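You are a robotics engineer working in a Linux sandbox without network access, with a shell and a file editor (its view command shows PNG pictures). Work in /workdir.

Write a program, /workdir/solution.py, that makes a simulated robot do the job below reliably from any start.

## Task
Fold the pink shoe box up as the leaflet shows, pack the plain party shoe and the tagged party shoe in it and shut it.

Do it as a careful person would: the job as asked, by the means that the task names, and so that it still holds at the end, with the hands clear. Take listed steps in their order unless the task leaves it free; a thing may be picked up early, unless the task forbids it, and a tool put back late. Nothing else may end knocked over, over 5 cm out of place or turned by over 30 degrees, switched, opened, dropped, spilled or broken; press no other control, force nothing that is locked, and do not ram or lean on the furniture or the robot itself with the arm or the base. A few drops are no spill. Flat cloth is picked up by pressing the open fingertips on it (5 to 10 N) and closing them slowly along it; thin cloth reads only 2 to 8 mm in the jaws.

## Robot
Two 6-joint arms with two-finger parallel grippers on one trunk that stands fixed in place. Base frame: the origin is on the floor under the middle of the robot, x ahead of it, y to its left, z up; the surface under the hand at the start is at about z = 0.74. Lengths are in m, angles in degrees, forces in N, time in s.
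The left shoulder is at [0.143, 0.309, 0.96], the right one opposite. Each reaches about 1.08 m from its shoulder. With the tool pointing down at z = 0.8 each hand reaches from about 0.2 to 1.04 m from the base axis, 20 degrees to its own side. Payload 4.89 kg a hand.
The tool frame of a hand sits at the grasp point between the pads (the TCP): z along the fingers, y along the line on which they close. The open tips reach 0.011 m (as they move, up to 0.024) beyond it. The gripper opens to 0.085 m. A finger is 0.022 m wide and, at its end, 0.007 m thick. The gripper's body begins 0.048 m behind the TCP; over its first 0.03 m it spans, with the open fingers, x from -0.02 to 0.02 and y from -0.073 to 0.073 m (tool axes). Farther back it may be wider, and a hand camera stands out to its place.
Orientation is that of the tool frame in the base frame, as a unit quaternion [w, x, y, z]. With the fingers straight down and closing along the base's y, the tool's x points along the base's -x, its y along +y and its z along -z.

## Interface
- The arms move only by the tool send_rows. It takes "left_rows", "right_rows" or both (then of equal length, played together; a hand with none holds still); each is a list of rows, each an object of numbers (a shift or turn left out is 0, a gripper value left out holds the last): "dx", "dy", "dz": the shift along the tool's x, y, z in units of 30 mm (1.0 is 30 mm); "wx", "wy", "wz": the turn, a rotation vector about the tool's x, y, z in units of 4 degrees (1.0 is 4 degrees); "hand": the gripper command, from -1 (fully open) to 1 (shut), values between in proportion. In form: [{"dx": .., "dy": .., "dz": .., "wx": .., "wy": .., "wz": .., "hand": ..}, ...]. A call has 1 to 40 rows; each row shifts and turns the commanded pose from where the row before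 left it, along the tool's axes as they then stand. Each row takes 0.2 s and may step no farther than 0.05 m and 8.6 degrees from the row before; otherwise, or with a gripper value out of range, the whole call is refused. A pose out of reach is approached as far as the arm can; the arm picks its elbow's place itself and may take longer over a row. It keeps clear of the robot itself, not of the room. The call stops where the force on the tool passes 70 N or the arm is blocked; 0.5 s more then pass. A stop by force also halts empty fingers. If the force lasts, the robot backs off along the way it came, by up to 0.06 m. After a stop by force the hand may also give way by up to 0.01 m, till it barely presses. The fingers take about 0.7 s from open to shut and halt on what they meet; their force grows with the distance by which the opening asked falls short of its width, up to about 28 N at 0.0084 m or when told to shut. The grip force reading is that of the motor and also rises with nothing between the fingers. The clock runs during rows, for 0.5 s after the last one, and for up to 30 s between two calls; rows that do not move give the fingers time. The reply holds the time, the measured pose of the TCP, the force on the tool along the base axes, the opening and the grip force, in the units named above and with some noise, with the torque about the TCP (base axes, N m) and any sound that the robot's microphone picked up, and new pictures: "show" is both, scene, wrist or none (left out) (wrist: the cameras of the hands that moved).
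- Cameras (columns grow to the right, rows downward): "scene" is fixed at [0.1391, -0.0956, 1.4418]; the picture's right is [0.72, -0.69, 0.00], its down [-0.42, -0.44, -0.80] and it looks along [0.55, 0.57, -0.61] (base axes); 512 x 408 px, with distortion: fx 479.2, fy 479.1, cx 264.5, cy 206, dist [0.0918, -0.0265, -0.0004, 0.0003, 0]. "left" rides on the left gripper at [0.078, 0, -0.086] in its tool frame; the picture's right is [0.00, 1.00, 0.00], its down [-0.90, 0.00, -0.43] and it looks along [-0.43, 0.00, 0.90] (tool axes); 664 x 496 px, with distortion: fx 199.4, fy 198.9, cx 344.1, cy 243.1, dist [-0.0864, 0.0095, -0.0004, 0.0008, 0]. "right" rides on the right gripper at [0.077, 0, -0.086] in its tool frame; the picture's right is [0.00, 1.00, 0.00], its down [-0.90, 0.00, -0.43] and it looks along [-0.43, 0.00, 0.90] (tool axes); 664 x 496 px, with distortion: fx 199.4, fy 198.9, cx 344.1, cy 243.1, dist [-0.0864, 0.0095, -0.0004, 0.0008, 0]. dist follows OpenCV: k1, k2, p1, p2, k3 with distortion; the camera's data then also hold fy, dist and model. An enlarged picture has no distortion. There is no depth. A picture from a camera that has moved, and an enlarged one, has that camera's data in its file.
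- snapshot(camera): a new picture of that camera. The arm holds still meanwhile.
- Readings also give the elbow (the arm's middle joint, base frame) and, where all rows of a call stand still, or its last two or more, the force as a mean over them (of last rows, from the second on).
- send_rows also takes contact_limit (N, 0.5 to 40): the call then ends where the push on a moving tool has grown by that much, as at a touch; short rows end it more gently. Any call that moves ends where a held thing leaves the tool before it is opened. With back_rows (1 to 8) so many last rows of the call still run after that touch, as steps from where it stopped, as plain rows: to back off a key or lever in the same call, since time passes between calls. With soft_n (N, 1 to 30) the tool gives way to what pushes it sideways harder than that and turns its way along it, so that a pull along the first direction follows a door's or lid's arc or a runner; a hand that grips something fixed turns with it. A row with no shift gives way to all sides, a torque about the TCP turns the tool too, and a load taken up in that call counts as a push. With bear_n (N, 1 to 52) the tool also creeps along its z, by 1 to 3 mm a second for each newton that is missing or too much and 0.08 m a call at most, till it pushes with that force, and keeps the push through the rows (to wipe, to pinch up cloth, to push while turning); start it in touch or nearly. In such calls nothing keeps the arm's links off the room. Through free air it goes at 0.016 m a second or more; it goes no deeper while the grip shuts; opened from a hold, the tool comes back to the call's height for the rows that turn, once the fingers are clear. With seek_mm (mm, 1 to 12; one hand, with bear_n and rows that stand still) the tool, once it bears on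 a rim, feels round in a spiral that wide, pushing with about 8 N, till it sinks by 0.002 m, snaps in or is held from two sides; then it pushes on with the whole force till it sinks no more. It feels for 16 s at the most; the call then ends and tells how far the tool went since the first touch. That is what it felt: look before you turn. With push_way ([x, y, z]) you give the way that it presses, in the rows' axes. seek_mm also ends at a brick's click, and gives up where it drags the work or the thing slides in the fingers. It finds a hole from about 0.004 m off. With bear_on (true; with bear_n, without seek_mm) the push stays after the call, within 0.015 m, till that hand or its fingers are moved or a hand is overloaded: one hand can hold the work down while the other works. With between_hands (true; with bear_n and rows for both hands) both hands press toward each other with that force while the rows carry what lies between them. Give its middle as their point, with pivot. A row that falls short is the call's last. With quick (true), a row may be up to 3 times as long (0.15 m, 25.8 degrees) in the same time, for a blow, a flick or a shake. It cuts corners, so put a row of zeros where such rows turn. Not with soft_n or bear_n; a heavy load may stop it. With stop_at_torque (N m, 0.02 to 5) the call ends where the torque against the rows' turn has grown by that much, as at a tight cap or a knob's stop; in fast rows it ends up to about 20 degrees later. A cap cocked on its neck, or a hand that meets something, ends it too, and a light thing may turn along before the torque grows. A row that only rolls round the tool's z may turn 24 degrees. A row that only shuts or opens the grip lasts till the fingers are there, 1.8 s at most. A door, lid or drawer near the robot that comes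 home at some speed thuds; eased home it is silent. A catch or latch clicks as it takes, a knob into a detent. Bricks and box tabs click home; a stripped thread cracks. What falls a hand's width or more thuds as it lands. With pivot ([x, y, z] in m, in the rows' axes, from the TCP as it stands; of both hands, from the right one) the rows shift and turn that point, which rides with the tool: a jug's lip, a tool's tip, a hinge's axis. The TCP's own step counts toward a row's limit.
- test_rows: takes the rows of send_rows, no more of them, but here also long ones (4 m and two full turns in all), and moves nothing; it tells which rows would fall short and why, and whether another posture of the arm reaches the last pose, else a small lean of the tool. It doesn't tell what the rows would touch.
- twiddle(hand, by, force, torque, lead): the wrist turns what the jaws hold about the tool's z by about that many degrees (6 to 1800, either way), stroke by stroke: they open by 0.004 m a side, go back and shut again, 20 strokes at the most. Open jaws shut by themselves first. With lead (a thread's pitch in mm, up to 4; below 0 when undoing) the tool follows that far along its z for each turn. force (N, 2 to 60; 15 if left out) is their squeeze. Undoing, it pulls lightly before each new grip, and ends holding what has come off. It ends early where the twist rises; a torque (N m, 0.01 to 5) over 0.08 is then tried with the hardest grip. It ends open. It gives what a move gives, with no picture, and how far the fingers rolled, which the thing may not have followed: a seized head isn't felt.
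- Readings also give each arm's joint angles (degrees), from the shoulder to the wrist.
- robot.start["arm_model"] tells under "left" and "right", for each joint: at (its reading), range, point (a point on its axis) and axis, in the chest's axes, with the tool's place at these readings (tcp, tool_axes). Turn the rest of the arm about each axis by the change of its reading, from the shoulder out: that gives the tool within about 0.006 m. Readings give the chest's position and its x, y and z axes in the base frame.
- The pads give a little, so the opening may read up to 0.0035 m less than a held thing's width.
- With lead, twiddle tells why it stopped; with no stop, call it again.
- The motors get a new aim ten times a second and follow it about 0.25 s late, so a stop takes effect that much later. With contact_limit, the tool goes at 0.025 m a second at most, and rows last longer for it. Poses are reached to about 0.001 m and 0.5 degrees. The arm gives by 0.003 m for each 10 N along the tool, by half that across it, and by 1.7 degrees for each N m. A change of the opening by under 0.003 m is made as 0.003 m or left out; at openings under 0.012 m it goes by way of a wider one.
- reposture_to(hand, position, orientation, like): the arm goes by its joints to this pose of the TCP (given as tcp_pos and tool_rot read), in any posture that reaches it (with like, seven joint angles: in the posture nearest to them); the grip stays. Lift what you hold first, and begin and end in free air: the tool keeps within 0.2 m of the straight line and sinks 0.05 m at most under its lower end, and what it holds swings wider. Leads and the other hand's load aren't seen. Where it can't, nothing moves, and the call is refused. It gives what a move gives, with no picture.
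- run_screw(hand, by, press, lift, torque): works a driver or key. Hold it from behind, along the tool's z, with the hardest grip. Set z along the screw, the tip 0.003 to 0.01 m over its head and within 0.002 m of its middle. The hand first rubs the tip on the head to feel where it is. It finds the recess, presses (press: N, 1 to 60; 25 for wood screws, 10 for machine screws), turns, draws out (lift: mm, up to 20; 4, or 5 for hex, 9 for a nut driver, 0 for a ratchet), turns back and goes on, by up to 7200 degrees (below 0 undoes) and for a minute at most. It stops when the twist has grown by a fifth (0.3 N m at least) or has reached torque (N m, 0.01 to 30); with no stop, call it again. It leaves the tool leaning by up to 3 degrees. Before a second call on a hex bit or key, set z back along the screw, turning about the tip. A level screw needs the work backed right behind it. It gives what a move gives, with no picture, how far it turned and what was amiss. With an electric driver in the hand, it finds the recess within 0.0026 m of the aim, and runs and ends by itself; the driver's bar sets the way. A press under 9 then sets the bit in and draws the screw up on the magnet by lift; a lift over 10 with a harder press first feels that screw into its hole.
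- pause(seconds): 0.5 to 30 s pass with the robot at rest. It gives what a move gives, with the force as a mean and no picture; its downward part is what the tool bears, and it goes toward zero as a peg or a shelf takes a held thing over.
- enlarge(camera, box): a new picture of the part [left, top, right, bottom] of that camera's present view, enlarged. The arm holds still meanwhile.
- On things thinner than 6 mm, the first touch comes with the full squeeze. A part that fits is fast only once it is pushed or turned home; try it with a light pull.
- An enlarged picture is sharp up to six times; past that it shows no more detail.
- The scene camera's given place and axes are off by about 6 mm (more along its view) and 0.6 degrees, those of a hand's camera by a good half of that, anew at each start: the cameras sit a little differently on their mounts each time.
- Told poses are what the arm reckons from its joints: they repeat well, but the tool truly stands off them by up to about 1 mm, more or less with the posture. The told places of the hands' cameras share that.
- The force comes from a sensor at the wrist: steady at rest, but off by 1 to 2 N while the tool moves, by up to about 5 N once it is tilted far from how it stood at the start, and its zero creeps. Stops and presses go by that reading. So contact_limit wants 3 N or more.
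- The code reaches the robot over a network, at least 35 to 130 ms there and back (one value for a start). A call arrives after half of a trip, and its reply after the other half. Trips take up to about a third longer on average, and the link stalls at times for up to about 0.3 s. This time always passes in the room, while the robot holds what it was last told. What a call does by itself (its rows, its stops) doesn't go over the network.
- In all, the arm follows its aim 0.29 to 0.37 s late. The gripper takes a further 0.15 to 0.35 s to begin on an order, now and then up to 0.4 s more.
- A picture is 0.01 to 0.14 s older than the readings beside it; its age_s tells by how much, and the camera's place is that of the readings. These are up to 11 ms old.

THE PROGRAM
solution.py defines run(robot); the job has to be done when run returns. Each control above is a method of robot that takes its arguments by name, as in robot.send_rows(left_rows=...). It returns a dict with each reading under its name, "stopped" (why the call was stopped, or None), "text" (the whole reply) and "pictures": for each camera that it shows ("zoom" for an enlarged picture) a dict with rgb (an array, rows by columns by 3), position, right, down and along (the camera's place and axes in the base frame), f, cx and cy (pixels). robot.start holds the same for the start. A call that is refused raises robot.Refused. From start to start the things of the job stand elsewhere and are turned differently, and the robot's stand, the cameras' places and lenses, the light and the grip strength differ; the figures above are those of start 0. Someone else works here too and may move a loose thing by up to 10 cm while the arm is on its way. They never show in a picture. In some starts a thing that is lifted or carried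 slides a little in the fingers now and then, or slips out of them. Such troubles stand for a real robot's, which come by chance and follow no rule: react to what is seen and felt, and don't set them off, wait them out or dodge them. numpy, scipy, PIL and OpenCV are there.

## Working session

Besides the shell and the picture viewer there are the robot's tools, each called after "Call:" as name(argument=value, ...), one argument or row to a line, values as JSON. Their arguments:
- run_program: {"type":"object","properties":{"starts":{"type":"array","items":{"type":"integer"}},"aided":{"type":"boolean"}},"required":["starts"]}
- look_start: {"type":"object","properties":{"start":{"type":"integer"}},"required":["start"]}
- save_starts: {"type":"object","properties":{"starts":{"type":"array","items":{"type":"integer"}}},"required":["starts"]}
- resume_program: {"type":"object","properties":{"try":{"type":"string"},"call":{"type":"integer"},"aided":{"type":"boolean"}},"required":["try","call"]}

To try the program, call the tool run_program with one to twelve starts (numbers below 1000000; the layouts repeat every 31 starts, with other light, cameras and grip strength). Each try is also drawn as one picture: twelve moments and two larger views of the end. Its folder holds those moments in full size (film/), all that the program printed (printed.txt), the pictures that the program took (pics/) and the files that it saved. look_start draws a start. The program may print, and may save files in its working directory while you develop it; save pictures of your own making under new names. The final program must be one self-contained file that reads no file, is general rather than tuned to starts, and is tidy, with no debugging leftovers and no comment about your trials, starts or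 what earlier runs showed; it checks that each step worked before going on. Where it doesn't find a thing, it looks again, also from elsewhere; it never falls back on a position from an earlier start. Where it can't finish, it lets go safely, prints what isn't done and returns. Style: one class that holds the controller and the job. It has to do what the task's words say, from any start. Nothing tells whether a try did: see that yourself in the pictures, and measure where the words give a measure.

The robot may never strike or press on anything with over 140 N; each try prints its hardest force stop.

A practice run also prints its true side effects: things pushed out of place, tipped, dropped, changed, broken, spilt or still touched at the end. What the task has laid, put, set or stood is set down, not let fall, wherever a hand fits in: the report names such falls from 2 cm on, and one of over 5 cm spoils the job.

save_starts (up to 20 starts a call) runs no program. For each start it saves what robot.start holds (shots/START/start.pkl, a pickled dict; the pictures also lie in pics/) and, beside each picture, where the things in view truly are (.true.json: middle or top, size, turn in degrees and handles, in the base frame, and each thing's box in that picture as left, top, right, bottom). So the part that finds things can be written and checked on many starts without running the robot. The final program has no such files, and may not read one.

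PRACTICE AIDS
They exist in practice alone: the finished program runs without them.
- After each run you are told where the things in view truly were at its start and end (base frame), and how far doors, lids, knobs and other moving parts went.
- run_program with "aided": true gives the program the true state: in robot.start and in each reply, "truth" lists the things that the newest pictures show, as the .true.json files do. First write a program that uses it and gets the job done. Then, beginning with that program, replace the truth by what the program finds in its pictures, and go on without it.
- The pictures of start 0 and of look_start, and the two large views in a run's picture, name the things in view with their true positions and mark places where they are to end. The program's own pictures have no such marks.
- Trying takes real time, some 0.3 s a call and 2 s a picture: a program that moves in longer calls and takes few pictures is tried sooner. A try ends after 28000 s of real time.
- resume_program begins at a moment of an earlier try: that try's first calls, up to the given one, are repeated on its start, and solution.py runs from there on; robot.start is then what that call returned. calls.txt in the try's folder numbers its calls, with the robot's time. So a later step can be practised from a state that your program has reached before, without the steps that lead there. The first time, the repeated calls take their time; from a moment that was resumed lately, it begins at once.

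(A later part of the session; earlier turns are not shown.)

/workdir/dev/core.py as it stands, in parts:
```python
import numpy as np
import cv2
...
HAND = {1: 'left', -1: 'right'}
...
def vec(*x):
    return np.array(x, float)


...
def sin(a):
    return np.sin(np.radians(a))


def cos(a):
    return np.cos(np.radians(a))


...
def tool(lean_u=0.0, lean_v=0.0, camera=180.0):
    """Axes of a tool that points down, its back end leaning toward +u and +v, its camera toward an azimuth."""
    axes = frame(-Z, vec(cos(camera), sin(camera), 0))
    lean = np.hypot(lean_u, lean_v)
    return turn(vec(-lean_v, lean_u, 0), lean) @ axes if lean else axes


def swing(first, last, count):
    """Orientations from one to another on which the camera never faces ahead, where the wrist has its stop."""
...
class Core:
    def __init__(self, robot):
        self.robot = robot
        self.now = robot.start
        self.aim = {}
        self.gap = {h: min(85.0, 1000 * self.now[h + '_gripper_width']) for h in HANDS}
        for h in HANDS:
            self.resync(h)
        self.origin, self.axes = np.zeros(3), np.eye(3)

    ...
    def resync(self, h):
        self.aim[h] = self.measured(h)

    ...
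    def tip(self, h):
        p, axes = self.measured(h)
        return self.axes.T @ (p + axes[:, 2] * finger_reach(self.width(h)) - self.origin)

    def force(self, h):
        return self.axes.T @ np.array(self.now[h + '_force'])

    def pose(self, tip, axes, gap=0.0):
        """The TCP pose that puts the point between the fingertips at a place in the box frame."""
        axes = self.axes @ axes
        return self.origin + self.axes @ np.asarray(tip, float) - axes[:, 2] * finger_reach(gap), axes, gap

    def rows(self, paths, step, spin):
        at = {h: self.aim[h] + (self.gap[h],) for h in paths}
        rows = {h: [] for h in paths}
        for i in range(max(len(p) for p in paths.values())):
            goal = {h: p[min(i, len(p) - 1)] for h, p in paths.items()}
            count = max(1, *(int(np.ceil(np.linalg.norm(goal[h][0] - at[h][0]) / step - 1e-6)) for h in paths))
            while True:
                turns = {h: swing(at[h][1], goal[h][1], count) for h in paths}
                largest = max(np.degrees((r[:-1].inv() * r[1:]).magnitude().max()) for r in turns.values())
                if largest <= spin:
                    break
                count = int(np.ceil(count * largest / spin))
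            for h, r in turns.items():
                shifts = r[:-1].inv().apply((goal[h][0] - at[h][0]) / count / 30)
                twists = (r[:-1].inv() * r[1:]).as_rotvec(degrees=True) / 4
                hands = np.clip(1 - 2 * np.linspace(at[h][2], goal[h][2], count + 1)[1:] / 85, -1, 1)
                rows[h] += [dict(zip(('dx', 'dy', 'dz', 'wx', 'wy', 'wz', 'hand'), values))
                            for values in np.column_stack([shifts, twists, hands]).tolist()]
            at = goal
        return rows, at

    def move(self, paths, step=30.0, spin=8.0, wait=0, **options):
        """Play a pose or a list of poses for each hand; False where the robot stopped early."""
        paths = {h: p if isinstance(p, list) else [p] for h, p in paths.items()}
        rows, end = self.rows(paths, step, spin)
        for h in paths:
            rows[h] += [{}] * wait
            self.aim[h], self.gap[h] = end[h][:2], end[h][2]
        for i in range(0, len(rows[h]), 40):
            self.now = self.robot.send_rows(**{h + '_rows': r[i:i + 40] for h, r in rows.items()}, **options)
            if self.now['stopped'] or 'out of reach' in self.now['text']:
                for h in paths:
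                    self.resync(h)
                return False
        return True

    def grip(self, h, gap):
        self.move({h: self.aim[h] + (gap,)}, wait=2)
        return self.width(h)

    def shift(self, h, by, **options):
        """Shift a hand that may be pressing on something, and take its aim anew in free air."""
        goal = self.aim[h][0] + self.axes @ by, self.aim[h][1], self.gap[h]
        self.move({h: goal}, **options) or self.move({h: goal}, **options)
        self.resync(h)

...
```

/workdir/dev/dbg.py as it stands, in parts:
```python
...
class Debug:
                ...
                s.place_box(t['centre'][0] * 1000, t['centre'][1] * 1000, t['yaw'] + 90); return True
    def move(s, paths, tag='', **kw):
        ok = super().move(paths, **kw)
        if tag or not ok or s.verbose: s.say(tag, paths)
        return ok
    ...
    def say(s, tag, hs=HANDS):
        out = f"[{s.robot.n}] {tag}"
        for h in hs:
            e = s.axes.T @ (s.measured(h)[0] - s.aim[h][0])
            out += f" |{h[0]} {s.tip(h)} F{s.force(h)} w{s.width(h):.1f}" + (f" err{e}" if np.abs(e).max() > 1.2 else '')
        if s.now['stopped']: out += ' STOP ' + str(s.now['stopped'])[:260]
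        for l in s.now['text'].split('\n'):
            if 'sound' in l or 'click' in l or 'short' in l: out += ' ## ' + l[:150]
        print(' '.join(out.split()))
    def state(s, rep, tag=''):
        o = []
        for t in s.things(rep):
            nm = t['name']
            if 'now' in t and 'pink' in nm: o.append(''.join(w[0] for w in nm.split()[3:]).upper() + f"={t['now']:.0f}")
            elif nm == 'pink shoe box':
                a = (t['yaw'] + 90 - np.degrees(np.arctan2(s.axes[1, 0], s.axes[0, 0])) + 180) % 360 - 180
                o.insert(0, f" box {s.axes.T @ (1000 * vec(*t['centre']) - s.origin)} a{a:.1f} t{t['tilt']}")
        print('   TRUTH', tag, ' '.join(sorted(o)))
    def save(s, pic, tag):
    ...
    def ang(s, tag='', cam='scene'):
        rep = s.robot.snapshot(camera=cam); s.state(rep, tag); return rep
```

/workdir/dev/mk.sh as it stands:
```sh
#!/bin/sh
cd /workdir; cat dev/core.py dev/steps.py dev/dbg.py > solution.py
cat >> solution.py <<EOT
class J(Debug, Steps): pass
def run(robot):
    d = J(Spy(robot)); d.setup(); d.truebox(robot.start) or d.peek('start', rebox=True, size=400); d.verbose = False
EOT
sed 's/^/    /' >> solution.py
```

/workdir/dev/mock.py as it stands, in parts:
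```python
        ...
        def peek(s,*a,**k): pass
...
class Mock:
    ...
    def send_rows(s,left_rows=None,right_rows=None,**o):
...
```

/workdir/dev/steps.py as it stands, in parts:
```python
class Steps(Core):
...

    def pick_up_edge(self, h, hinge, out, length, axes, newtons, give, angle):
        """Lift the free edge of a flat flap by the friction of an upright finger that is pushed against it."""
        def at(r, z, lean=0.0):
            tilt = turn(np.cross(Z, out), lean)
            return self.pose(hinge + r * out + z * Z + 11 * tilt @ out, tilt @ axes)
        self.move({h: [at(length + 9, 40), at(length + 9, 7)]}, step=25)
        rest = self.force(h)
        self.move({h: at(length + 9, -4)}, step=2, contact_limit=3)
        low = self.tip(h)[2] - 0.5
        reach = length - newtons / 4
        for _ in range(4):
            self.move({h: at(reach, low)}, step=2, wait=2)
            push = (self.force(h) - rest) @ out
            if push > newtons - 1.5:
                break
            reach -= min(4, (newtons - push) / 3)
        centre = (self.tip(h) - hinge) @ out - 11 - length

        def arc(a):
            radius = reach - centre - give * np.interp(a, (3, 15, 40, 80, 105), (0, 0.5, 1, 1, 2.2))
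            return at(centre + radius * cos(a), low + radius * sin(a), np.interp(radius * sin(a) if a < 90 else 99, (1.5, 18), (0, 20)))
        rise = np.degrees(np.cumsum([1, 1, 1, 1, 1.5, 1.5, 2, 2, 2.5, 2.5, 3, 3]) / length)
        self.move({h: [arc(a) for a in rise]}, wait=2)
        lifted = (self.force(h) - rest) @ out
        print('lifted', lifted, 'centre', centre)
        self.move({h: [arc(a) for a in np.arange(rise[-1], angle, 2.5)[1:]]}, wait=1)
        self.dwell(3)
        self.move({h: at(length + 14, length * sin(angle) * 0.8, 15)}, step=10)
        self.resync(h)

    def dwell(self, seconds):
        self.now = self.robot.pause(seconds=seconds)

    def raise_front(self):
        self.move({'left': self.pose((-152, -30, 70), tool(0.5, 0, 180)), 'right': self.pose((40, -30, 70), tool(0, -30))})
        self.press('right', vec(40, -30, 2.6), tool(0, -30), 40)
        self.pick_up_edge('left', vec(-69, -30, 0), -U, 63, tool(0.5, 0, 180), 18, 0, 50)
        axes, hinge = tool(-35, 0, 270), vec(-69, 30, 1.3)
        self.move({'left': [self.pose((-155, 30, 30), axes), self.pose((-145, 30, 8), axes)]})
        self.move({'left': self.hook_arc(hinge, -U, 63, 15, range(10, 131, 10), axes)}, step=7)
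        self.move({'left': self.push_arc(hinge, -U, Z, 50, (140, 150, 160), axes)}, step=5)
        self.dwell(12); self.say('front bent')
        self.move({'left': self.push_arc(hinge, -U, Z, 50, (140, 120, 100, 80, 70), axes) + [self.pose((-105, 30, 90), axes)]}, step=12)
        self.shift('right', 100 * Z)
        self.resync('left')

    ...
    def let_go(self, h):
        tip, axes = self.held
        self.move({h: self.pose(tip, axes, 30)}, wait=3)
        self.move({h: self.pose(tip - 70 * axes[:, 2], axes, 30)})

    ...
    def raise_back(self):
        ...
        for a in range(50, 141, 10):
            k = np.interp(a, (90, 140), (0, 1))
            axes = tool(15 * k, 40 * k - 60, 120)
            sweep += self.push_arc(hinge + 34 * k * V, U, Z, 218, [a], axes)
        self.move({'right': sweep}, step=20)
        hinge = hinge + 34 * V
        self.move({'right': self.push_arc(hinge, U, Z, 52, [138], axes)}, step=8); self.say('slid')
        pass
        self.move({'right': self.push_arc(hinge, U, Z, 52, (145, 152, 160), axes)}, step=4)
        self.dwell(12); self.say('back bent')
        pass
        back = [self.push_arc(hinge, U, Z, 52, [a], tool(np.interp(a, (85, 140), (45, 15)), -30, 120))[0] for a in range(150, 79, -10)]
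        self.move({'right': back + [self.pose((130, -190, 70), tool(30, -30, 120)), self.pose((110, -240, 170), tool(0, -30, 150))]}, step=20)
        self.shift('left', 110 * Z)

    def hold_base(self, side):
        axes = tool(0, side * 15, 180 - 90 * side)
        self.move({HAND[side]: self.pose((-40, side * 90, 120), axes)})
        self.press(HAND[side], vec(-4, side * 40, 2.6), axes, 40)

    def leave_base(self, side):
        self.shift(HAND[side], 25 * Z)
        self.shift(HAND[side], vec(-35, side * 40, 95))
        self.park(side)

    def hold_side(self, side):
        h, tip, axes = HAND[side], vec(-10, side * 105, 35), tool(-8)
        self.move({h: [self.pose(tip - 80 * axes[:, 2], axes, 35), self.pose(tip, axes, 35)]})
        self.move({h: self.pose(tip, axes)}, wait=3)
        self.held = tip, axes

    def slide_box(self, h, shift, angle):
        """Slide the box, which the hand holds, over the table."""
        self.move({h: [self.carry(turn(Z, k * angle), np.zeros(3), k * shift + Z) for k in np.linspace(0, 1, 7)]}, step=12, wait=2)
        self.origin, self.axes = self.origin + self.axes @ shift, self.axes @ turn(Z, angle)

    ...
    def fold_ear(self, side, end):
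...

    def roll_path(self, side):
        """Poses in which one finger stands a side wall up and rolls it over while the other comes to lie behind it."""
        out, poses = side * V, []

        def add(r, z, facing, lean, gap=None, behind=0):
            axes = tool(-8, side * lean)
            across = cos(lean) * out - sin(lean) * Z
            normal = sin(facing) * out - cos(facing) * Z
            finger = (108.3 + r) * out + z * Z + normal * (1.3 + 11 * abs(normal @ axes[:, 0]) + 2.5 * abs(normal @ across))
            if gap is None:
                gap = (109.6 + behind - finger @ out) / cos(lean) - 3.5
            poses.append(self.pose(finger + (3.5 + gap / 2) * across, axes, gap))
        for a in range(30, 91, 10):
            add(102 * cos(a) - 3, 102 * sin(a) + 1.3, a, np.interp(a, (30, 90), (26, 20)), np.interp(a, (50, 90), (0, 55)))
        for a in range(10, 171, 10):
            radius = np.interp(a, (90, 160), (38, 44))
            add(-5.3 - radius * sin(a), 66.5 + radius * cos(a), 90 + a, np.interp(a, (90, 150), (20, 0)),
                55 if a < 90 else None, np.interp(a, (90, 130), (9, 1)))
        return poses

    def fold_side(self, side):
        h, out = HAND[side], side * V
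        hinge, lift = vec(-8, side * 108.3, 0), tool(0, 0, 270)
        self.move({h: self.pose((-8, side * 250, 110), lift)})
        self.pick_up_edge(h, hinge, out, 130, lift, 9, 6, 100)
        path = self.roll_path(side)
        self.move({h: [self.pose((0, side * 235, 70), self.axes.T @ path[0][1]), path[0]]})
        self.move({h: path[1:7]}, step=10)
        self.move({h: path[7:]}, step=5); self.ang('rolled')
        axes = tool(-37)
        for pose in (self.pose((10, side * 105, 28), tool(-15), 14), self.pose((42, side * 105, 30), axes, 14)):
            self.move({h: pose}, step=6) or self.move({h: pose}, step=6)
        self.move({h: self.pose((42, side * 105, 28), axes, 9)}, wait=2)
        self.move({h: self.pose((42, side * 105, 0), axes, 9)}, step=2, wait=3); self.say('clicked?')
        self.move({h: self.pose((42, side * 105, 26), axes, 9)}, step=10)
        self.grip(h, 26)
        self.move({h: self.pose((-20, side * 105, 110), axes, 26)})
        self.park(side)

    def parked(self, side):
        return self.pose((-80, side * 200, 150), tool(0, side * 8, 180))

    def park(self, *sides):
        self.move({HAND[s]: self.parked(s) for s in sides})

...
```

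```bash
cd /workdir; for r in 027 028 029 030 031; do echo $r; grep TRUTH runs/${r}_start10/printed.txt | cut -c1-150; done; tail -8 runs/026_start10/calls.txt | cut -c1-200
```

```text
027
   TRUTH ear bent  box [0.8 0.6 1. ] a0.0 t0 BW=88 FW=86 L=1 LBE=-22 LFE=-27 LLW=1 LOW=0 LWT=-1 RBE=-22 RFE=157 ROW=0 RWT=0
   TRUTH ear  box [0.8 0.6 1. ] a0.0 t0 BW=88 FW=86 L=1 LBE=-22 LFE=-27 LOW=0 LWT=-1 RFE=94 RIW=0 RLW=-1 ROW=0 RWT=0
   TRUTH ear bent  box [0.8 0.6 1. ] a0.0 t0 BW=83 FW=86 L=1 LBE=-22 LFE=-27 LOW=0 LWT=-1 RBE=156 RFE=94 RLW=31 ROW=0 RWT=0
   TRUTH ear  box [0.8 0.6 1. ] a0.0 t0 BW=83 FW=86 LBE=-22 LFE=-27 LOW=0 LWT=-1 RBE=93 RFE=94 RIW=0 RLW=31 ROW=0 RWT=0
   TRUTH lifted  box [0.8 0.6 1. ] a0.0 t0 BW=83 FW=86 L=1 LBE=-22 LFE=-27 LLW=1 LOW=0 LWT=-1 RBE=93 RFE=94 RLW=31 ROW=1
   TRUTH rest  box [0.8 0.6 1. ] a0.0 t0 BW=83 FW=86 L=1 LBE=-22 LFE=-27 LLW=1 LOW=0 LWT=-1 RBE=93 RFE=94 RIW=-1 RWT=-1
   TRUTH up  box [0.8 0.6 1. ] a0.0 t0 BW=83 FW=86 L=1 LBE=-22 LFE=-27 LOW=0 LWT=-1 RBE=93 RFE=94 RLW=31 ROW=1 RWT=-1
   TRUTH level  box [1.6 1.1 1. ] a0.0 t0 BW=83 FW=86 L=1 LBE=-22 LFE=-27 LOW=0 LWT=-1 RBE=93 RFE=94 RLW=31 ROW=1 RWT=-1
   TRUTH 140  box [1.6 1.1 1. ] a0.0 t0 BW=83 FW=86 LBE=-22 LFE=-27 LOW=0 LWT=-1 RBE=93 RFE=94 RIW=-1 RLW=31 ROW=1 RWT=-1
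   TRUTH squeezed  box [1.6 1.1 1. ] a0.0 t0 BW=83 FW=85 LBE=-22 LFE=-27 LOW=0 LWT=-1 RBE=88 RFE=88 RIW=-1 RLW=31 ROW=1 RWT=-1
   TRUTH done  box [1.6 1.1 1. ] a0.0 t0 BW=83 FW=85 L=1 LBE=-22 LFE=-27 LOW=0 LWT=-1 RBE=88 RFE=88 RLW=31 ROW=1 RWT=-1
028
   TRUTH   box [0. 0. 1.] a0.0 t0 BW=83 FW=86 LBE=-22 LFE=-27 LOW=0 LWT=-1 RBE=93 RFE=94 RIW=15 RLW=31 ROW=8 RWT=26
   TRUTH   box [0. 0. 1.] a0.0 t0 BW=83 FW=86 LBE=-22 LFE=-27 LOW=0 LWT=-1 RBE=93 RFE=94 RIW=15 RLW=31 ROW=31 RWT=32
   TRUTH   box [0. 0. 1.] a0.0 t0 BW=78 FW=86 LBE=-22 LFE=-27 LOW=0 LWT=-1 RBE=93 RFE=94 RIW=14 RLW=52 ROW=58 RWT=31
   TRUTH   box [0. 0. 1.] a0.0 t0 BW=78 FW=86 LBE=-22 LFE=-27 LOW=0 LWT=-1 RBE=93 RFE=94 RIW=15 RLW=132 ROW=80 RWT=39
   TRUTH lifted  box [0.8 0.6 1. ] a0.0 t0 BW=78 FW=86 LBE=-22 LFE=-27 LOW=0 LWT=-1 RBE=93 RFE=94 RIW=15 RLW=132 ROW=80 RWT=39
   TRUTH rest  box [0.8 0.6 1. ] a0.0 t0 BW=78 FW=86 L=-2 LBE=-22 LFE=-27 LIW=0 LLW=1 LOW=0 LWT=-1 RFE=94 RIW=4 RWT=20
   TRUTH up  box [0.8 0.6 1. ] a0.0 t0 BW=78 FW=86 LBE=-22 LFE=-27 LOW=0 LWT=-1 RBE=93 RFE=94 RIW=7 RLW=94 ROW=78 RWT=27
   TRUTH level  box [0.8 0.6 1. ] a0.0 t0 BW=79 FW=85 LBE=-21 LFE=-27 LOW=0 LWT=-1 RBE=99 RFE=102 RIW=27 RLW=78 ROW=91 RWT=62
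   TRUTH 140  box [0.8 0.6 1. ] a0.0 t0 BW=80 FW=85 LBE=-21 LFE=-27 LOW=0 LWT=-1 RBE=89 RFE=93 RIW=94 RLW=78 ROW=88 RWT=47
   TRUTH squeezed  box [0.8 0.6 1. ] a0.0 t0 BW=83 FW=85 LBE=-21 LFE=-27 LOW=0 LWT=-1 RBE=90 RFE=90 RIW=120 RLW=73 ROW=90 RWT=60
   TRUTH done  box [0.8 0.6 1. ] a0.0 t0 BW=82 FW=85 LBE=-21 LFE=-27 LOW=0 LWT=-1 RBE=88 RFE=90 RIW=72 RLW=69 ROW=59 RWT=33
029
   TRUTH   box [0. 0. 1.] a0.0 t0 BW=83 FW=85 LBE=-21 LFE=-27 LOW=0 LWT=-1 RBE=90 RFE=90 RIW=119 RLW=73 ROW=90 RWT=60
   TRUTH   box [0. 0. 1.] a0.0 t0 BW=83 FW=85 LBE=-21 LFE=-27 LOW=0 LWT=-1 RBE=90 RFE=90 RIW=119 RLW=73 ROW=90 RWT=60
   TRUTH   box [0. 0. 1.] a0.0 t0 BW=83 FW=85 LBE=-21 LFE=-27 LOW=0 LWT=-1 RBE=90 RFE=90 RIW=119 RLW=72 ROW=90 RWT=61
   TRUTH   box [0. 0. 1.] a0.0 t0 BW=83 FW=85 LBE=-21 LFE=-27 LOW=0 LWT=-1 RBE=90 RFE=90 RIW=119 RLW=72 ROW=90 RWT=61
   TRUTH   box [0. 0. 1.] a0.0 t0 BW=83 FW=85 LBE=-21 LFE=-27 LOW=0 LWT=-1 RBE=90 RFE=90 RIW=111 RLW=73 ROW=90 RWT=53
   TRUTH done  box [-0.2 -5.   1. ] a-1.0 t0 BW=82 FW=85 L=-1 LBE=-21 LFE=-27 LIW=0 LLW=1 LOW=1 LWT=-0 RBE=88 RFE=90 RWT=32
030
   TRUTH   box [0. 0. 1.] a0.0 t0 BW=83 FW=85 LBE=-21 LFE=-27 LOW=0 LWT=-1 RBE=90 RFE=90 RIW=118 RLW=73 ROW=90 RWT=59
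   TRUTH   box [0. 0. 1.] a0.0 t0 BW=83 FW=85 LBE=-21 LFE=-27 LOW=0 LWT=-1 RBE=90 RFE=90 RIW=121 RLW=73 ROW=90 RWT=55
   TRUTH   box [0. 0. 1.] a0.0 t0 BW=83 FW=86 LBE=-21 LFE=-27 LOW=0 LWT=-1 RBE=90 RFE=90 RIW=120 RLW=73 ROW=90 RWT=59
   TRUTH   box [0. 0. 1.] a0.0 t0 BW=83 FW=86 LBE=-21 LFE=-27 LOW=0 LWT=-1 RBE=90 RFE=90 RIW=119 RLW=73 ROW=90 RWT=60
   TRUTH   box [0. 0. 1.] a0.0 t0 BW=83 FW=86 LBE=-21 LFE=-27 LOW=0 LWT=-1 RBE=90 RFE=90 RIW=119 RLW=73 ROW=90 RWT=61
   TRUTH   box [0. 0. 1.] a0.0 t0 BW=83 FW=86 LBE=-21 LFE=-27 LOW=0 LWT=-1 RBE=90 RFE=90 RIW=119 RLW=73 ROW=90 RWT=61
   TRUTH   box [0. 0. 1.] a0.0 t0 BW=83 FW=86 LBE=-21 LFE=-27 LOW=0 LWT=-1 RBE=90 RFE=90 RIW=119 RLW=73 ROW=90 RWT=61
   TRUTH   box [0. 0. 1.] a0.0 t0 BW=83 FW=86 LBE=-21 LFE=-27 LOW=0 LWT=-1 RBE=90 RFE=90 RIW=118 RLW=73 ROW=90 RWT=61
   TRUTH   box [0. 0. 1.] a0.0 t0 BW=84 FW=86 LBE=-21 LFE=-27 LOW=0 LWT=-1 RBE=90 RFE=90 RIW=114 RLW=73 ROW=90 RWT=66
   TRUTH   box [0. 0. 1.] a0.0 t0 BW=84 FW=86 LBE=-21 LFE=-27 LOW=0 LWT=-1 RBE=90 RFE=90 RIW=105 RLW=73 ROW=90 RWT=76
   TRUTH   box [0. 0. 1.] a0.0 t0 BW=88 FW=88 LBE=-21 LFE=-27 LOW=0 LWT=-1 RBE=90 RFE=90 RIW=95 RLW=73 ROW=90 RWT=86
   TRUTH pressed  box [0. 0. 1.] a0.0 t0 BW=88 FW=88 LBE=-21 LFE=-27 LOW=0 LWT=-1 RBE=90 RFE=90 RIW=95 RLW=73 ROW=90 RWT=86
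   TRUTH   box [0. 0. 1.] a0.0 t0 BW=88 FW=88 LBE=-21 LFE=-27 LOW=0 LWT=-1 RBE=90 RFE=90 RIW=95 RLW=73 ROW=90 RWT=86
   TRUTH   box [0. 0. 1.] a0.0 t0 BW=88 FW=88 LBE=-21 LFE=-27 LOW=0 LWT=-1 RBE=90 RFE=90 RIW=95 RLW=73 ROW=90 RWT=85
   TRUTH done  box [0. 0. 1.] a0.0 t0 BW=88 FW=88 L=-1 LBE=-21 LFE=-27 LIW=0 LLW=1 LOW=0 LWT=-1 RBE=90 RIW=95 ROW=90
031
   TRUTH slid  box [ 3.6 -0.2  1. ] a0.0 t0 BW=88 FW=88 L=-1 LIW=0 LLW=1 LWT=-0 RFE=90 RIW=97 RLW=72 ROW=90 RWT=83 TF=1
   TRUTH ear  box [4.5 0.2 1. ] a2.0 t0 BW=88 FW=88 LBE=93 LFE=-27 LIW=0 LLW=1 LOW=0 LWT=-0 RFE=90 RIW=97 ROW=90 RWT=83
   TRUTH ear  box [4.5 0.2 1. ] a2.0 t0 BW=88 FW=89 LBE=93 LFE=96 LIW=0 LLW=1 LOW=0 LWT=-0 RFE=90 RIW=97 ROW=90 RWT=82
   TRUTH rolled  box [ 5.  -0.7  1. ] a2.0 t0 BW=89 FW=89 LBE=90 LFE=90 LIW=80 LLW=1 LOW=89 LWT=86 RFE=90 RIW=97 ROW=90 RWT=82
   TRUTH done  box [16.3 -4.7  1. ] a0.0 t0 L=-0 LBE=90 LFE=90 LIW=92 LLW=1 LOW=90 LWT=88 RIW=97 RLW=64 ROW=90 RWT=82 TF=1
39 115.8 s send_rows
40 115.9 s enlarge
41 117.8 s send_rows
42 130.4 s pause
43 130.5 s enlarge
44 136.0 s send_rows
45 137.6 s send_rows
46 137.7 s enlarge
```

```bash
cd /workdir; python3 - <<'EOF'
import re
s=open('dev/steps.py').read()
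a=s.index('    def pick_up_edge'); b=s.index('    def dwell')
s=s[:a]+'''    def pick_up_edge(self, h, hinge, out, axes, angle):
        """Lift the free edge of a flat flap by the friction of an upright finger that is pushed against it."""
        def at(r, z):
            return self.pose(hinge + (r + 11) * out + z * Z, axes)
        self.move({h: [at(72, 40), at(72, 7)]}, step=25)
        rest = self.force(h)
        self.move({h: at(72, -4)}, step=2, contact_limit=3)
        low = self.tip(h)[2] - 0.5
        reach = 59.0
        for _ in range(4):
            self.move({h: at(reach, low)}, step=2, wait=2)
            push = (self.force(h) - rest) @ out
            if push > 16.5:
                break
            reach -= min(4, (18 - push) / 3)
        centre = (self.tip(h) - hinge) @ out - 74
        radius = reach - centre
        rise = np.r_[1:4, 4:10:1.5, 10:angle + 1:2.5]
        self.move({h: [at(centre + radius * cos(a), low + radius * sin(a)) for a in rise]}, wait=2)
        print('lifted', push, self.force(h) - rest, 'centre', centre); self.ang('lifted')
        self.dwell(3)
        self.move({h: at(77, 63 * sin(angle) * 0.9)}, step=10)
        self.resync(h)

'''+s[b:]
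s=s.replace("self.pick_up_edge('left', vec(-69, -30, 0), -U, 63, tool(0.5, 0, 180), 18, 0, 50)","self.pick_up_edge('left', vec(-69, -30, 0), -U, tool(0.5, 0, 180), 50)")
s=s.replace("(145, 152, 160), axes)}, step=4)","(145, 152, 160, 168), axes)}, step=4)").replace("        pass\n","")
s=s.replace("self.say('back bent')","self.say('back bent'); self.ang('back bent')")
s=s.replace('''        for a in range(30, 91, 10):
            add(102 * cos(a) - 3, 102 * sin(a) + 1.3, a, np.interp(a, (30, 90), (26, 20)), np.interp(a, (50, 90), (0, 55)))
''','''        for a in (4, *range(10, 91, 10)):
            radius = np.interp(a, (4, 40), (110, 102))
            add(radius * cos(a) - 3, radius * sin(a) + 1.3, max(a, 55), np.interp(a, (20, 90), (35, 20)), np.interp(a, (50, 90), (0, 55)))
''')
s=s.replace('''        hinge, lift = vec(-8, side * 108.3, 0), tool(0, 0, 270)
        self.move({h: self.pose((-8, side * 250, 110), lift)})
        self.pick_up_edge(h, hinge, out, 130, lift, 9, 6, 100)
        path = self.roll_path(side)
        self.move({h: [self.pose((0, side * 235, 70), self.axes.T @ path[0][1]), path[0]]})
        self.move({h: path[1:7]}, step=10)
        self.move({h: path[7:]}, step=5); self.ang('rolled')
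''','''        hinge, lift = vec(-4, side * 175, 0), tool(0, 0, 270)
        self.move({h: self.pose((-4, side * 250, 110), lift)})
        self.pick_up_edge(h, hinge, out, lift, 70); self.ang('rest')
        path = self.roll_path(side)
        axes = self.axes.T @ path[0][1]
        self.move({h: [self.pose((0, side * 265, 50), axes), self.pose((0, side * 255, 9), axes), path[0]]}, step=15); self.ang('hooked')
        self.move({h: path[1:6]}, step=10); self.ang('50')
        self.move({h: path[6:10]}, step=10); self.ang('90')
        self.move({h: path[10:]}, step=5); self.ang('rolled')
''')
open('dev/steps.py','w').write(s)
EOF
dev/mk.sh <<'EOF'
d.raise_front(); d.peek('front', rebox=True)
d.raise_back(); d.park(1,-1); d.peek('back', rebox=True); d.ang('l','left'); d.ang('r','right')
d.hold_base(1)
for e in (1,-1): d.fold_ear(-1,e); d.ang('ear')
d.peek('ears', rebox=True)
d.fold_side(-1); d.leave_base(1); d.peek('right', rebox=True)
d.hold_side(-1); d.slide_box('right', vec(-30,-60,0), 14); d.let_go('right'); d.park(1); d.peek('slid', rebox=True)
d.hold_base(-1)
for e in (1,-1): d.fold_ear(1,e); d.ang('ear')
d.peek('ears', rebox=True)
d.fold_side(1); d.leave_base(-1); d.peek('left', rebox=True)
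EOF
```

```text
(no output)
```

Call:
run_program(
  starts=[10],
  aided=true,
)

```text
start 10: the program ran to its end; ended at 388 s after 143 calls; force stops 0; side effects: none; picture: runs/036_start10/film.png
truly, at the start (base frame, m): pink shoe box middle [0.659, -0.012, 0.741], turned -126.0 degrees; plain party shoe middle [0.974, 0.12, 0.76], turned -64.0 degrees; pink shoe box inside top [0.663, -0.014, 0.743], turned -126.0 degrees; tagged party shoe middle [0.6, -0.288, 0.76], turned -12.0 degrees; pink shoe box left front ear middle [0.657, 0.157, 0.741], turned to -0.0 degrees (shut 90.0, open 0.0); pink shoe box right back ear middle [0.661, -0.18, 0.741], turned to 0.0 degrees (shut 90.0, open 0.0); pink shoe box right lid wing middle [0.753, -0.227, 0.741], turned to 0.0 degrees (shut 90.0, open 0.0); pink shoe box left inner wall middle [0.781, 0.159, 0.741], turned to 0.0 degrees (shut 90.0, open 0.0); pink shoe box left wall top middle [0.761, 0.131, 0.741], turned to 0.0 degrees (shut 90.0, open 0.0); pink shoe box right inner wall middle [0.538, -0.182, 0.741], turned to 0.0 degrees (shut 90.0, open 0.0); pink shoe box right wall top middle [0.558, -0.154, 0.741], turned to 0.0 degrees (shut 90.0, open 0.0); pink shoe box left outer wall middle [0.741, 0.102, 0.741], turned to 0.0 degrees (shut 90.0, open 0.0); pink shoe box right outer wall middle [0.578, -0.126, 0.741], turned to 0.0 degrees (shut 90.0, open 0.0); pink shoe box front wall middle [0.578, 0.047, 0.741], turned to 0.0 degrees (shut 90.0, open 0.0); pink shoe box back wall middle [0.741, -0.07, 0.741], turned to -0.0 degrees (shut 90.0, open 0.0); pink shoe box lid middle [0.822, -0.128, 0.741], turned to -0.0 degrees (shut 90.0, open 0.0)
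truly, at the end (base frame, m): pink shoe box middle [0.617, -0.006, 0.741], turned -109.0 degrees; plain party shoe middle [0.974, 0.12, 0.76], turned -64.0 degrees; pink shoe box inside top [0.621, -0.008, 0.743], turned -109.0 degrees; tagged party shoe middle [0.6, -0.288, 0.76], turned -12.0 degrees; pink shoe box right inner wall middle [0.563, -0.162, 0.787], turned to 68.8 degrees (shut 90.0, open 0.0); pink shoe box left wall top middle [0.652, 0.093, 0.805], turned to 77.0 degrees (shut 90.0, open 0.0); pink shoe box right front ear middle [0.543, -0.099, 0.773], turned to 76.8 degrees (shut 90.0, open 0.0); pink shoe box left front ear middle [0.615, 0.106, 0.773], turned to 89.6 degrees (shut 90.0, open 0.0); pink shoe box right lid wing middle [0.646, -0.145, 0.874], turned to -0.4 degrees (shut 90.0, open 0.0); pink shoe box right wall top middle [0.56, -0.17, 0.755], turned to 30.4 degrees (shut 90.0, open 0.0); pink shoe box left lid wing middle [0.726, 0.083, 0.874], turned to 0.1 degrees (shut 90.0, open 0.0); pink shoe box left outer wall middle [0.653, 0.096, 0.773], turned to 89.7 degrees (shut 90.0, open 0.0); pink shoe box left inner wall middle [0.65, 0.089, 0.775], turned to 102.2 degrees (shut 90.0, open 0.0); pink shoe box right outer wall middle [0.571, -0.138, 0.747], turned to 10.3 degrees (shut 90.0, open 0.0); pink shoe box right back ear middle [0.618, -0.125, 0.773], turned to 77.9 degrees (shut 90.0, open 0.0); pink shoe box left back ear middle [0.688, 0.08, 0.773], turned to 89.6 degrees (shut 90.0, open 0.0)
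truly, parts that move: pink shoe box left front ear turns from 90 (shut) to 0 (open) degrees: -0 at the start, -51.5 to 157 on the way, 89.6 at the end; pink shoe box right back ear turns from 90 (shut) to 0 (open) degrees: 0 at the start, -65.2 to 148.8 on the way, 77.9 at the end; pink shoe box right lid wing turns from 90 (shut) to 0 (open) degrees: 0 at the start, -0.5 to 6 on the way, -0.4 at the end; pink shoe box left inner wall turns from 90 (shut) to 0 (open) degrees: 0 at the start, 0 to 123.8 on the way, 102.2 at the end; pink shoe box left wall top turns from 90 (shut) to 0 (open) degrees: 0 at the start, -0.7 to 78.3 on the way, 77 at the end; pink shoe box right inner wall turns from 90 (shut) to 0 (open) degrees: 0 at the start, 0 to 124.3 on the way, 68.8 at the end; pink shoe box right wall top turns from 90 (shut) to 0 (open) degrees: 0 at the start, 0 to 58.7 on the way, 30.4 at the end; pink shoe box left outer wall turns from 90 (shut) to 0 (open) degrees: 0 at the start, 0 to 90.4 on the way, 89.7 at the end
T=45
[83] |r [ 42.2 -104.9 23.4] F[ 0.2 -1.7 -0.3] w9.9 STOP stopped in row 4 (right hand): the held thing left the tool; the commanded pose is now the measured one
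[83] clicked? |l [-3.1 38.9 4.9] F[-1.9 3.6 38.5] w0.0 err[3.4 3.3 0. ] |r [ 42.2 -104.9 23.4] F[ 0.2 -1.7 -0.3] w9.9 STOP stopped in row 4 (right hand): the held thing left the tool; the commanded pose is now the measured one
   TRUTH right  box [ 0.6 -0.8  1. ] a0.0 t0 LBE=-35 LFE=-26 LIW=0 LLW=0 LOW=0 LWT=-1 RBE=88 RFE=90 RIW=70 RLW=-0 ROW=51 RWT=31
   TRUTH slid  box [-6.  35.1  1. ] a2.0 t0 FW=86 L=-0 LFE=-26 LLW=0 LOW=0 LWT=-0 RBE=78 RFE=77 RIW=69 RLW=-0 ROW=13 RWT=31
[101] pressed |r [ -3.6 -40.6 4.8] F[-7.5 -6.4 38.1] w0.0
   TRUTH ear  box [ 0.7 -1.9  1. ] a1.0 t0 BW=81 FW=86 LBE=91 LFE=-26 LIW=0 LLW=0 LOW=0 LWT=-0 RBE=78 RFE=77 RIW=69 ROW=10
   TRUTH ear  box [ 0.7 -1.9  1. ] a1.0 t0 BW=81 FW=84 LBE=91 LFE=94 LIW=0 LOW=0 LWT=-0 RBE=78 RFE=77 RIW=69 ROW=10 RWT=30
   TRUTH ears  box [ 0.7 -1.9  1. ] a1.0 t0 BW=81 FW=84 LBE=91 LFE=94 LIW=0 LOW=0 LWT=-0 RBE=78 RFE=77 RIW=69 ROW=10 RWT=30
[115] |l [ -4. 258.9 -0.3] F[-0.4 -0.6 2.3] w0.0 STOP stopped in row 6 (left hand): the force on the tool changed by as much as was asked; the commanded pose now lies on the row's line, as far along as the tool got
lifted 17.470633260026453 [0.1 2.  0.1] centre 1.71454702276867
   TRUTH lifted  box [1.  0.3 1. ] a0.0 t0 BW=81 FW=84 LBE=91 LFE=94 LIW=57 LOW=6 LWT=12 RBE=78 RFE=77 RIW=69 ROW=10 RWT=30
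   TRUTH rest  box [0.6 1.3 1. ] a0.0 t0 BW=81 FW=84 L=0 LFE=94 LIW=30 LOW=0 LWT=0 RBE=78 RFE=77 RIW=69 ROW=10 RWT=30
   TRUTH hooked  box [0.6 1.3 1. ] a0.0 t0 BW=81 FW=84 LBE=91 LFE=94 LIW=33 LOW=1 LWT=2 RBE=78 RFE=77 RIW=69 ROW=10 RWT=30
   TRUTH 50  box [0.6 1.3 1. ] a0.0 t0 BW=81 FW=84 LBE=91 LFE=94 LIW=47 LLW=0 LOW=32 LWT=8 RBE=78 RFE=77 RIW=69 ROW=10
   TRUTH 90  box [0.6 1.3 1. ] a0.0 t0 BW=81 FW=84 LBE=91 LFE=94 LIW=50 LLW=0 LOW=69 LWT=8 RBE=78 RFE=77 RIW=69 ROW=10
   TRUTH rolled  box [0.6 1.3 1. ] a0.0 t0 BW=82 FW=85 LBE=90 LFE=90 LIW=124 LLW=0 LOW=90 LWT=45 RBE=78 RFE=77 RIW=69 ROW=10
[131] |l [ 9.4 104. 27.3] F[-1.6 -1. 1.9] w14.8 STOP stopped in row 2 (left hand): the held thing left the tool; the commanded pose is now the measured one
[135] clicked? |l [ 42. 105.7 14.5] F[-3.6 2.6 32.4] w9.9 err[ 0.2 0.5 14.7] |r [ -1.6 -38. 4.7] F[ 0.6 -3.7 39.2] w0.0 err[ 3.1 0.5 -0.1]
   TRUTH left  box [2.5 1.9 1. ] a-1.0 t0 LBE=90 LFE=90 LIW=102 LLW=0 LOW=90 LWT=77 RBE=78 RFE=77 RIW=69 RLW=-0 ROW=10 RWT=30
```

```bash
cd /workdir; cut -c1-200 runs/036_start10/printed.txt | head -32; grep -c click runs/036_start10/printed.txt
```

```text
[3] pressed |r [ 40.6 -29.5 2.9] F[-5.3 -6.8 40.6] w0.0
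[5] |l [-151.8 -29.7 -0.1] F[-0.4 -0.5 1.8] w0.0 STOP stopped in row 6 (left hand): the force on the tool changed by as much as was asked; the commanded pose now lies on the row's line, as far along a
lifted 18.21785754988395 [-18.3   0.8  11.8] centre -1.2959586098679097
   TRUTH lifted  box [2.4 1.8 1. ] a1.0 t0 BW=0 FW=46 L=-0 LBE=0 LFE=-0 LOW=0 RBE=0 RFE=0 RIW=-0 RLW=0 ROW=0 RWT=-0
[15] front bent |l [-25.3 31.1 24. ] F[-8.8 1.1 6.7] w0.0 err[-2.2 0.9 3. ] |r [ 43.1 -28.5 3. ] F[ 4.6 -3.2 40.2] w0.0 err[2.3 0.9 0.1]
   TRUTH front  box [3. 1. 1.] a0.0 t0 BW=0 FW=91 L=-0 LBE=0 LFE=-28 LOW=0 RBE=0 RFE=-28 RIW=-0 RLW=0 ROW=0 RWT=-0
[29] pressed |l [-15. -21.1 5.9] F[-4.6 0.4 35.3] w0.0
[36] pressed |l [-10.2 205. 6.7] F[-7.6 -4.5 34.7] w0.0
[38] slid |l [-10.1 205.1 6.7] F[-7. -4.1 34.9] w0.0 |r [ 33.2 -30.1 39.8] F[-0.8 0.1 2.6] w0.0
[40] back bent |l [ -9.9 205.5 6.7] F[-6.3 -3.2 33.9] w0.0 |r [ 20.8 -30.1 23.6] F[ 3.9 -1.5 12.1] w0.0 err[ 1.3 -0.1 6.1]
   TRUTH back bent  box [-3.2  2.6  1. ] a1.0 t0 BW=158 FW=90 L=-6 LBE=-65 LFE=-26 LIW=1 LLW=0 LOW=-0 LWT=-1 RBE=-65 RLW=-0 ROW=0
   TRUTH back  box [-3.2  2.6  1. ] a1.0 t0 LBE=-35 LFE=-26 LIW=1 LLW=0 LOW=0 LWT=-1 RBE=-35 RFE=-27 RIW=-0 RLW=-0 ROW=0 RWT=0
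   TRUTH l  box [0. 0. 1.] a0.0 t0 LBE=-35 LFE=-26 LIW=1 LLW=0 LOW=0 LWT=-1 RBE=-35 RFE=-27 RIW=-0 RLW=-0 ROW=0 RWT=0
   TRUTH r  box [0. 0. 1.] a0.0 t0 LBE=-35 LFE=-26 LIW=1 LLW=0 LOW=0 LWT=-1 RBE=-35 RFE=-27 RIW=-0 RLW=-0 ROW=0 RWT=0
[50] pressed |l [-4. 39.9 5. ] F[-12.4 -3.8 40.3] w0.0
   TRUTH ear  box [2.1 3.9 1. ] a0.0 t0 BW=82 FW=90 LBE=-35 LFE=-26 LOW=0 LWT=-1 RBE=89 RFE=-27 RIW=-0 RLW=-0 ROW=0 RWT=1
   TRUTH ear  box [2.9 4.5 1. ] a0.0 t0 BW=82 FW=84 L=-0 LBE=-35 LFE=-26 LOW=0 LWT=-1 RBE=89 RFE=95 RIW=-0 ROW=0 RWT=1
   TRUTH ears  box [2.9 4.5 1. ] a0.0 t0 BW=82 FW=84 L=-0 LBE=-35 LFE=-26 LOW=0 LWT=-1 RBE=89 RFE=95 RIW=-0 ROW=0 RWT=1
[64] |r [ -5.2 -257.6 -0. ] F[-0.5 -1. 2. ] w0.0 STOP stopped in row 6 (right hand): the force on the tool changed by as much as was asked; the commanded pose now lies on the row's line, as far along 
lifted 18.350875850909688 [ 0.8 -1.6  0.2] centre 1.0522751930782022
   TRUTH lifted  box [0. 0. 1.] a0.0 t0 BW=82 FW=84 LBE=-35 LFE=-26 LOW=0 LWT=-1 RBE=89 RFE=95 RIW=58 RLW=-0 ROW=4 RWT=10
   TRUTH rest  box [0. 0. 1.] a0.0 t0 BW=82 FW=84 L=-0 LBE=-35 LFE=-26 LLW=0 LOW=0 LWT=-1 RFE=95 RIW=30 ROW=0 RWT=0
   TRUTH hooked  box [0. 0. 1.] a0.0 t0 BW=82 FW=84 L=-0 LBE=-35 LFE=-26 LOW=0 LWT=-1 RBE=89 RFE=95 RIW=32 ROW=1 RWT=2
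   TRUTH 50  box [0. 0. 1.] a0.0 t0 BW=82 FW=84 LBE=-35 LFE=-26 LOW=0 LWT=-1 RBE=89 RFE=95 RIW=52 RLW=-0 ROW=28 RWT=9
   TRUTH 90  box [0. 0. 1.] a0.0 t0 BW=82 FW=84 LBE=-35 LFE=-26 LOW=0 LWT=-1 RBE=89 RFE=95 RIW=54 RLW=-0 ROW=66 RWT=9
   TRUTH rolled  box [0. 0. 1.] a0.0 t0 BW=82 FW=84 LBE=-35 LFE=-26 LOW=0 LWT=-1 RBE=90 RFE=90 RIW=124 RLW=-0 ROW=90 RWT=45
[83] |r [ 42.2 -104.9 23.4] F[ 0.2 -1.7 -0.3] w9.9 STOP stopped in row 4 (right hand): the held thing left the tool; the commanded pose is now the measured one
[83] clicked? |l [-3.1 38.9 4.9] F[-1.9 3.6 38.5] w0.0 err[3.4 3.3 0. ] |r [ 42.2 -104.9 23.4] F[ 0.2 -1.7 -0.3] w9.9 STOP stopped in row 4 (right hand): the held thing left the tool; the commanded po
   TRUTH right  box [ 0.6 -0.8  1. ] a0.0 t0 LBE=-35 LFE=-26 LIW=0 LLW=0 LOW=0 LWT=-1 RBE=88 RFE=90 RIW=70 RLW=-0 ROW=51 RWT=31
   TRUTH slid  box [-6.  35.1  1. ] a2.0 t0 FW=86 L=-0 LFE=-26 LLW=0 LOW=0 LWT=-0 RBE=78 RFE=77 RIW=69 RLW=-0 ROW=13 RWT=31
[101] pressed |r [ -3.6 -40.6 4.8] F[-7.5 -6.4 38.1] w0.0
   TRUTH ear  box [ 0.7 -1.9  1. ] a1.0 t0 BW=81 FW=86 LBE=91 LFE=-26 LIW=0 LLW=0 LOW=0 LWT=-0 RBE=78 RFE=77 RIW=69 ROW=10
2
```

```bash
cd /workdir; sed -n '58,66p' runs/036_start10/calls.txt; python3 - <<'EOF'
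s=open('dev/core.py').read()
a=s.index('    def rows('); b=s.index('    def grip(')
s=s[:a]+'''    def rows(self, paths, step, spin):
        """The rows for each hand, and for each row the number of the pose that it heads for."""
        at = {h: self.aim[h] + (self.gap[h],) for h in paths}
        rows, heads = {h: [] for h in paths}, []
        for i, goal in enumerate(dict(zip(paths, poses)) for poses in zip(*paths.values())):
            count = max(1, *(int(np.ceil(np.linalg.norm(goal[h][0] - at[h][0]) / step - 1e-6)) for h in paths))
            while True:
                turns = {h: swing(at[h][1], goal[h][1], count) for h in paths}
                largest = max(np.degrees((r[:-1].inv() * r[1:]).magnitude().max()) for r in turns.values())
                if largest <= spin:
                    break
                count = int(np.ceil(count * largest / spin))
            for h, r in turns.items():
                shifts = r[:-1].inv().apply((goal[h][0] - at[h][0]) / count / 30)
                twists = (r[:-1].inv() * r[1:]).as_rotvec(degrees=True) / 4
                hands = np.clip(1 - 2 * np.linspace(at[h][2], goal[h][2], count + 1)[1:] / 85, -1, 1)
                rows[h] += [dict(zip(('dx', 'dy', 'dz', 'wx', 'wy', 'wz', 'hand'), values))
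                            for values in np.column_stack([shifts, twists, hands]).tolist()]
            at = goal
            heads += [i] * count
        return rows, heads

    def move(self, paths, step=30.0, spin=8.0, wait=0, retries=4, **options):
        """Play a pose or a list of poses for each hand; False where the robot stopped early.

        Card that slides between the fingers makes the robot stop as if a load had slipped out, and the move goes on.
        """
        paths = {h: p if isinstance(p, list) else [p] for h, p in paths.items()}
        count = max(map(len, paths.values()))
        paths = {h: p + p[-1:] * (count - len(p)) for h, p in paths.items()}
        rows, heads = self.rows(paths, step, spin)
        for h, p in paths.items():
            rows[h] += [{}] * wait
            self.aim[h], self.gap[h] = p[-1][:2], p[-1][2]
        for i in range(0, len(heads) + wait, 40):
            self.now = self.robot.send_rows(**{h + '_rows': r[i:i + 40] for h, r in rows.items()}, **options)
            self.clicks += self.now['text'].count('click')
            stop = self.now['stopped'] or ''
            if stop or 'out of reach' in self.now['text']:
                row = re.search(r'row (\\d+)', stop)
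                head = heads[min(i + int(row.group(1)) - 1, len(heads) - 1)] if row else 0
                for h, p in paths.items():
                    self.resync(h)
                    self.gap[h] = p[head][2]
                if retries and 'left the tool' in stop:
                    return self.move({h: p[head:] for h, p in paths.items()}, step, spin, wait, retries - 1, **options)
                return False
        return True

'''+s[b:]
s=s.replace("import numpy as np","import re\n\nimport numpy as np").replace("        self.aim = {}\n","        self.aim, self.clicks = {}, 0\n")
s=s.replace("self.move({h: goal}, **options) or self.move({h: goal}, **options)","self.move({h: goal}, **options)")
open('dev/core.py','w').write(s)
s=open('dev/dbg.py').read()
s=s.replace("def move(s, paths, tag='', **kw):\n        ok = super().move(paths, **kw)","def move(s, paths, *a, tag='', **kw):\n        n = s.clicks; ok = super().move(paths, *a, **kw)\n        if s.clicks > n: tag += ' CLICK'")
s=s.replace("' STOP ' + str(s.now['stopped'])[:260]","' STOP ' + str(s.now['stopped'])[8:90]")
open('dev/dbg.py','w').write(s)
s=open('dev/steps.py').read()
a=s.index('    def roll_path('); b=s.index('    def parked(')
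s=s[:a]+'''    def roll_path(self, side):
        """Poses in which one finger stands a side wall up and rolls it over while the other comes to lie behind it."""
        out, poses = side * V, []

        def way(angle):
            return cos(angle) * out + sin(angle) * Z

        def add(point, facing, lean, behind=None):
            axes, across, normal = tool(-8, side * lean), way(-lean), way(facing - 90)
            finger = point + normal * (1.3 + 11 * abs(normal @ axes[:, 0]) + 2.5 * abs(normal @ across))
            gap = 0 if behind is None else max(0, (109.6 + behind - finger @ out) / cos(lean) - 3.5)
            poses.append(self.pose(finger + (3.5 + gap / 2) * across, axes, gap))
        hinge = 108.3 * out + 1.3 * Z
        for angle, radius in ((4, 108), (10, 106), (20, 104), (30, 101), (40, 98)):
            add(hinge + radius * way(angle), 55, 35)
        for outer, top, inner, radius, lean, behind in (
                (32, 8, 45, 30, 33, None), (46, 6, 42, 22, 30, None), (60, 5, 40, 16, 27, None), (75, 5, 40, 13, 24, None),
                (90, 5, 40, 12, 20, 15), (90, 25, 42, 12, 20, 15), (90, 45, 45, 14, 20, 12), (90, 65, 48, 18, 17, 9),
                (90, 80, 52, 24, 12, 5), (90, 88, 58, 31, 6, 2), (90, 90, 68, 37, 0, 1), (90, 90, 80, 42, 0, 1)):
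            facing = outer + top + inner
            add(hinge + 63.2 * way(outer) + 6.7 * way(outer + top) + radius * way(facing), facing, lean, behind)
        return poses

    def fold_side(self, side):
        h, out = HAND[side], side * V
        hinge, lift = vec(-4, side * 175, 0), tool(0, 0, 270)
        self.move({h: self.pose((-4, side * 250, 110), lift)})
        self.pick_up_edge(h, hinge, out, lift, 60); self.ang('rest')
        path = self.roll_path(side)
        axes = self.axes.T @ path[0][1]
        self.move({h: [self.pose((0, side * 265, 50), axes), self.pose((0, side * 255, 9), axes), path[0]]}, step=15)
        self.move({h: path[1:9]}, step=10); self.ang('75')
        for p in path[9:]:
            self.move({h: p}, step=4); self.say('', [h]); self.ang()
        axes = tool(-37)
        self.move({h: [self.pose((10, side * 105, 28), tool(-15), 14), self.pose((42, side * 105, 30), axes, 14)]}, step=6)
        self.move({h: self.pose((42, side * 105, 28), axes, 9)}, wait=2); self.ang()
        self.move({h: self.pose((42, side * 105, -2), axes, 9)}, step=2, wait=3); self.say('pressed'); self.ang()
        self.dwell(3)
        self.move({h: self.pose((42, side * 105, 26), axes, 9)}, step=10)
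        self.grip(h, 26)
        self.move({h: self.pose((-20, side * 105, 110), axes, 26)})
        self.park(side)

'''+s[b:]
open('dev/steps.py','w').write(s)
s=open('dev/dbg.py').read()
s=s.replace("    def state(s, rep, tag=''):\n        o = []","    only = None\n    def state(s, rep, tag=''):\n        o = []")
s=s.replace("        print('   TRUTH', tag, ' '.join(sorted(o)))","        if s.only: o = [x for x in o if x.split('=')[0] in s.only.split() or (x[0] == ' ' and 'box' in s.only)]\n        print('   T', tag, ' '.join(sorted(o)))")
open('dev/dbg.py','w').write(s)
EOF
dev/mk.sh <<'EOF'
d.only='ROW RWT RIW BW FW'
d.fold_side(-1); d.leave_base(1); d.peek('right', rebox=True)
EOF
```

```text
58 194.9 s pause
59 198.6 s send_rows
60 198.7 s snapshot
61 198.8 s enlarge
62 202.0 s send_rows
63 203.7 s send_rows
64 205.5 s send_rows
65 208.0 s send_rows
66 209.3 s send_rows
```

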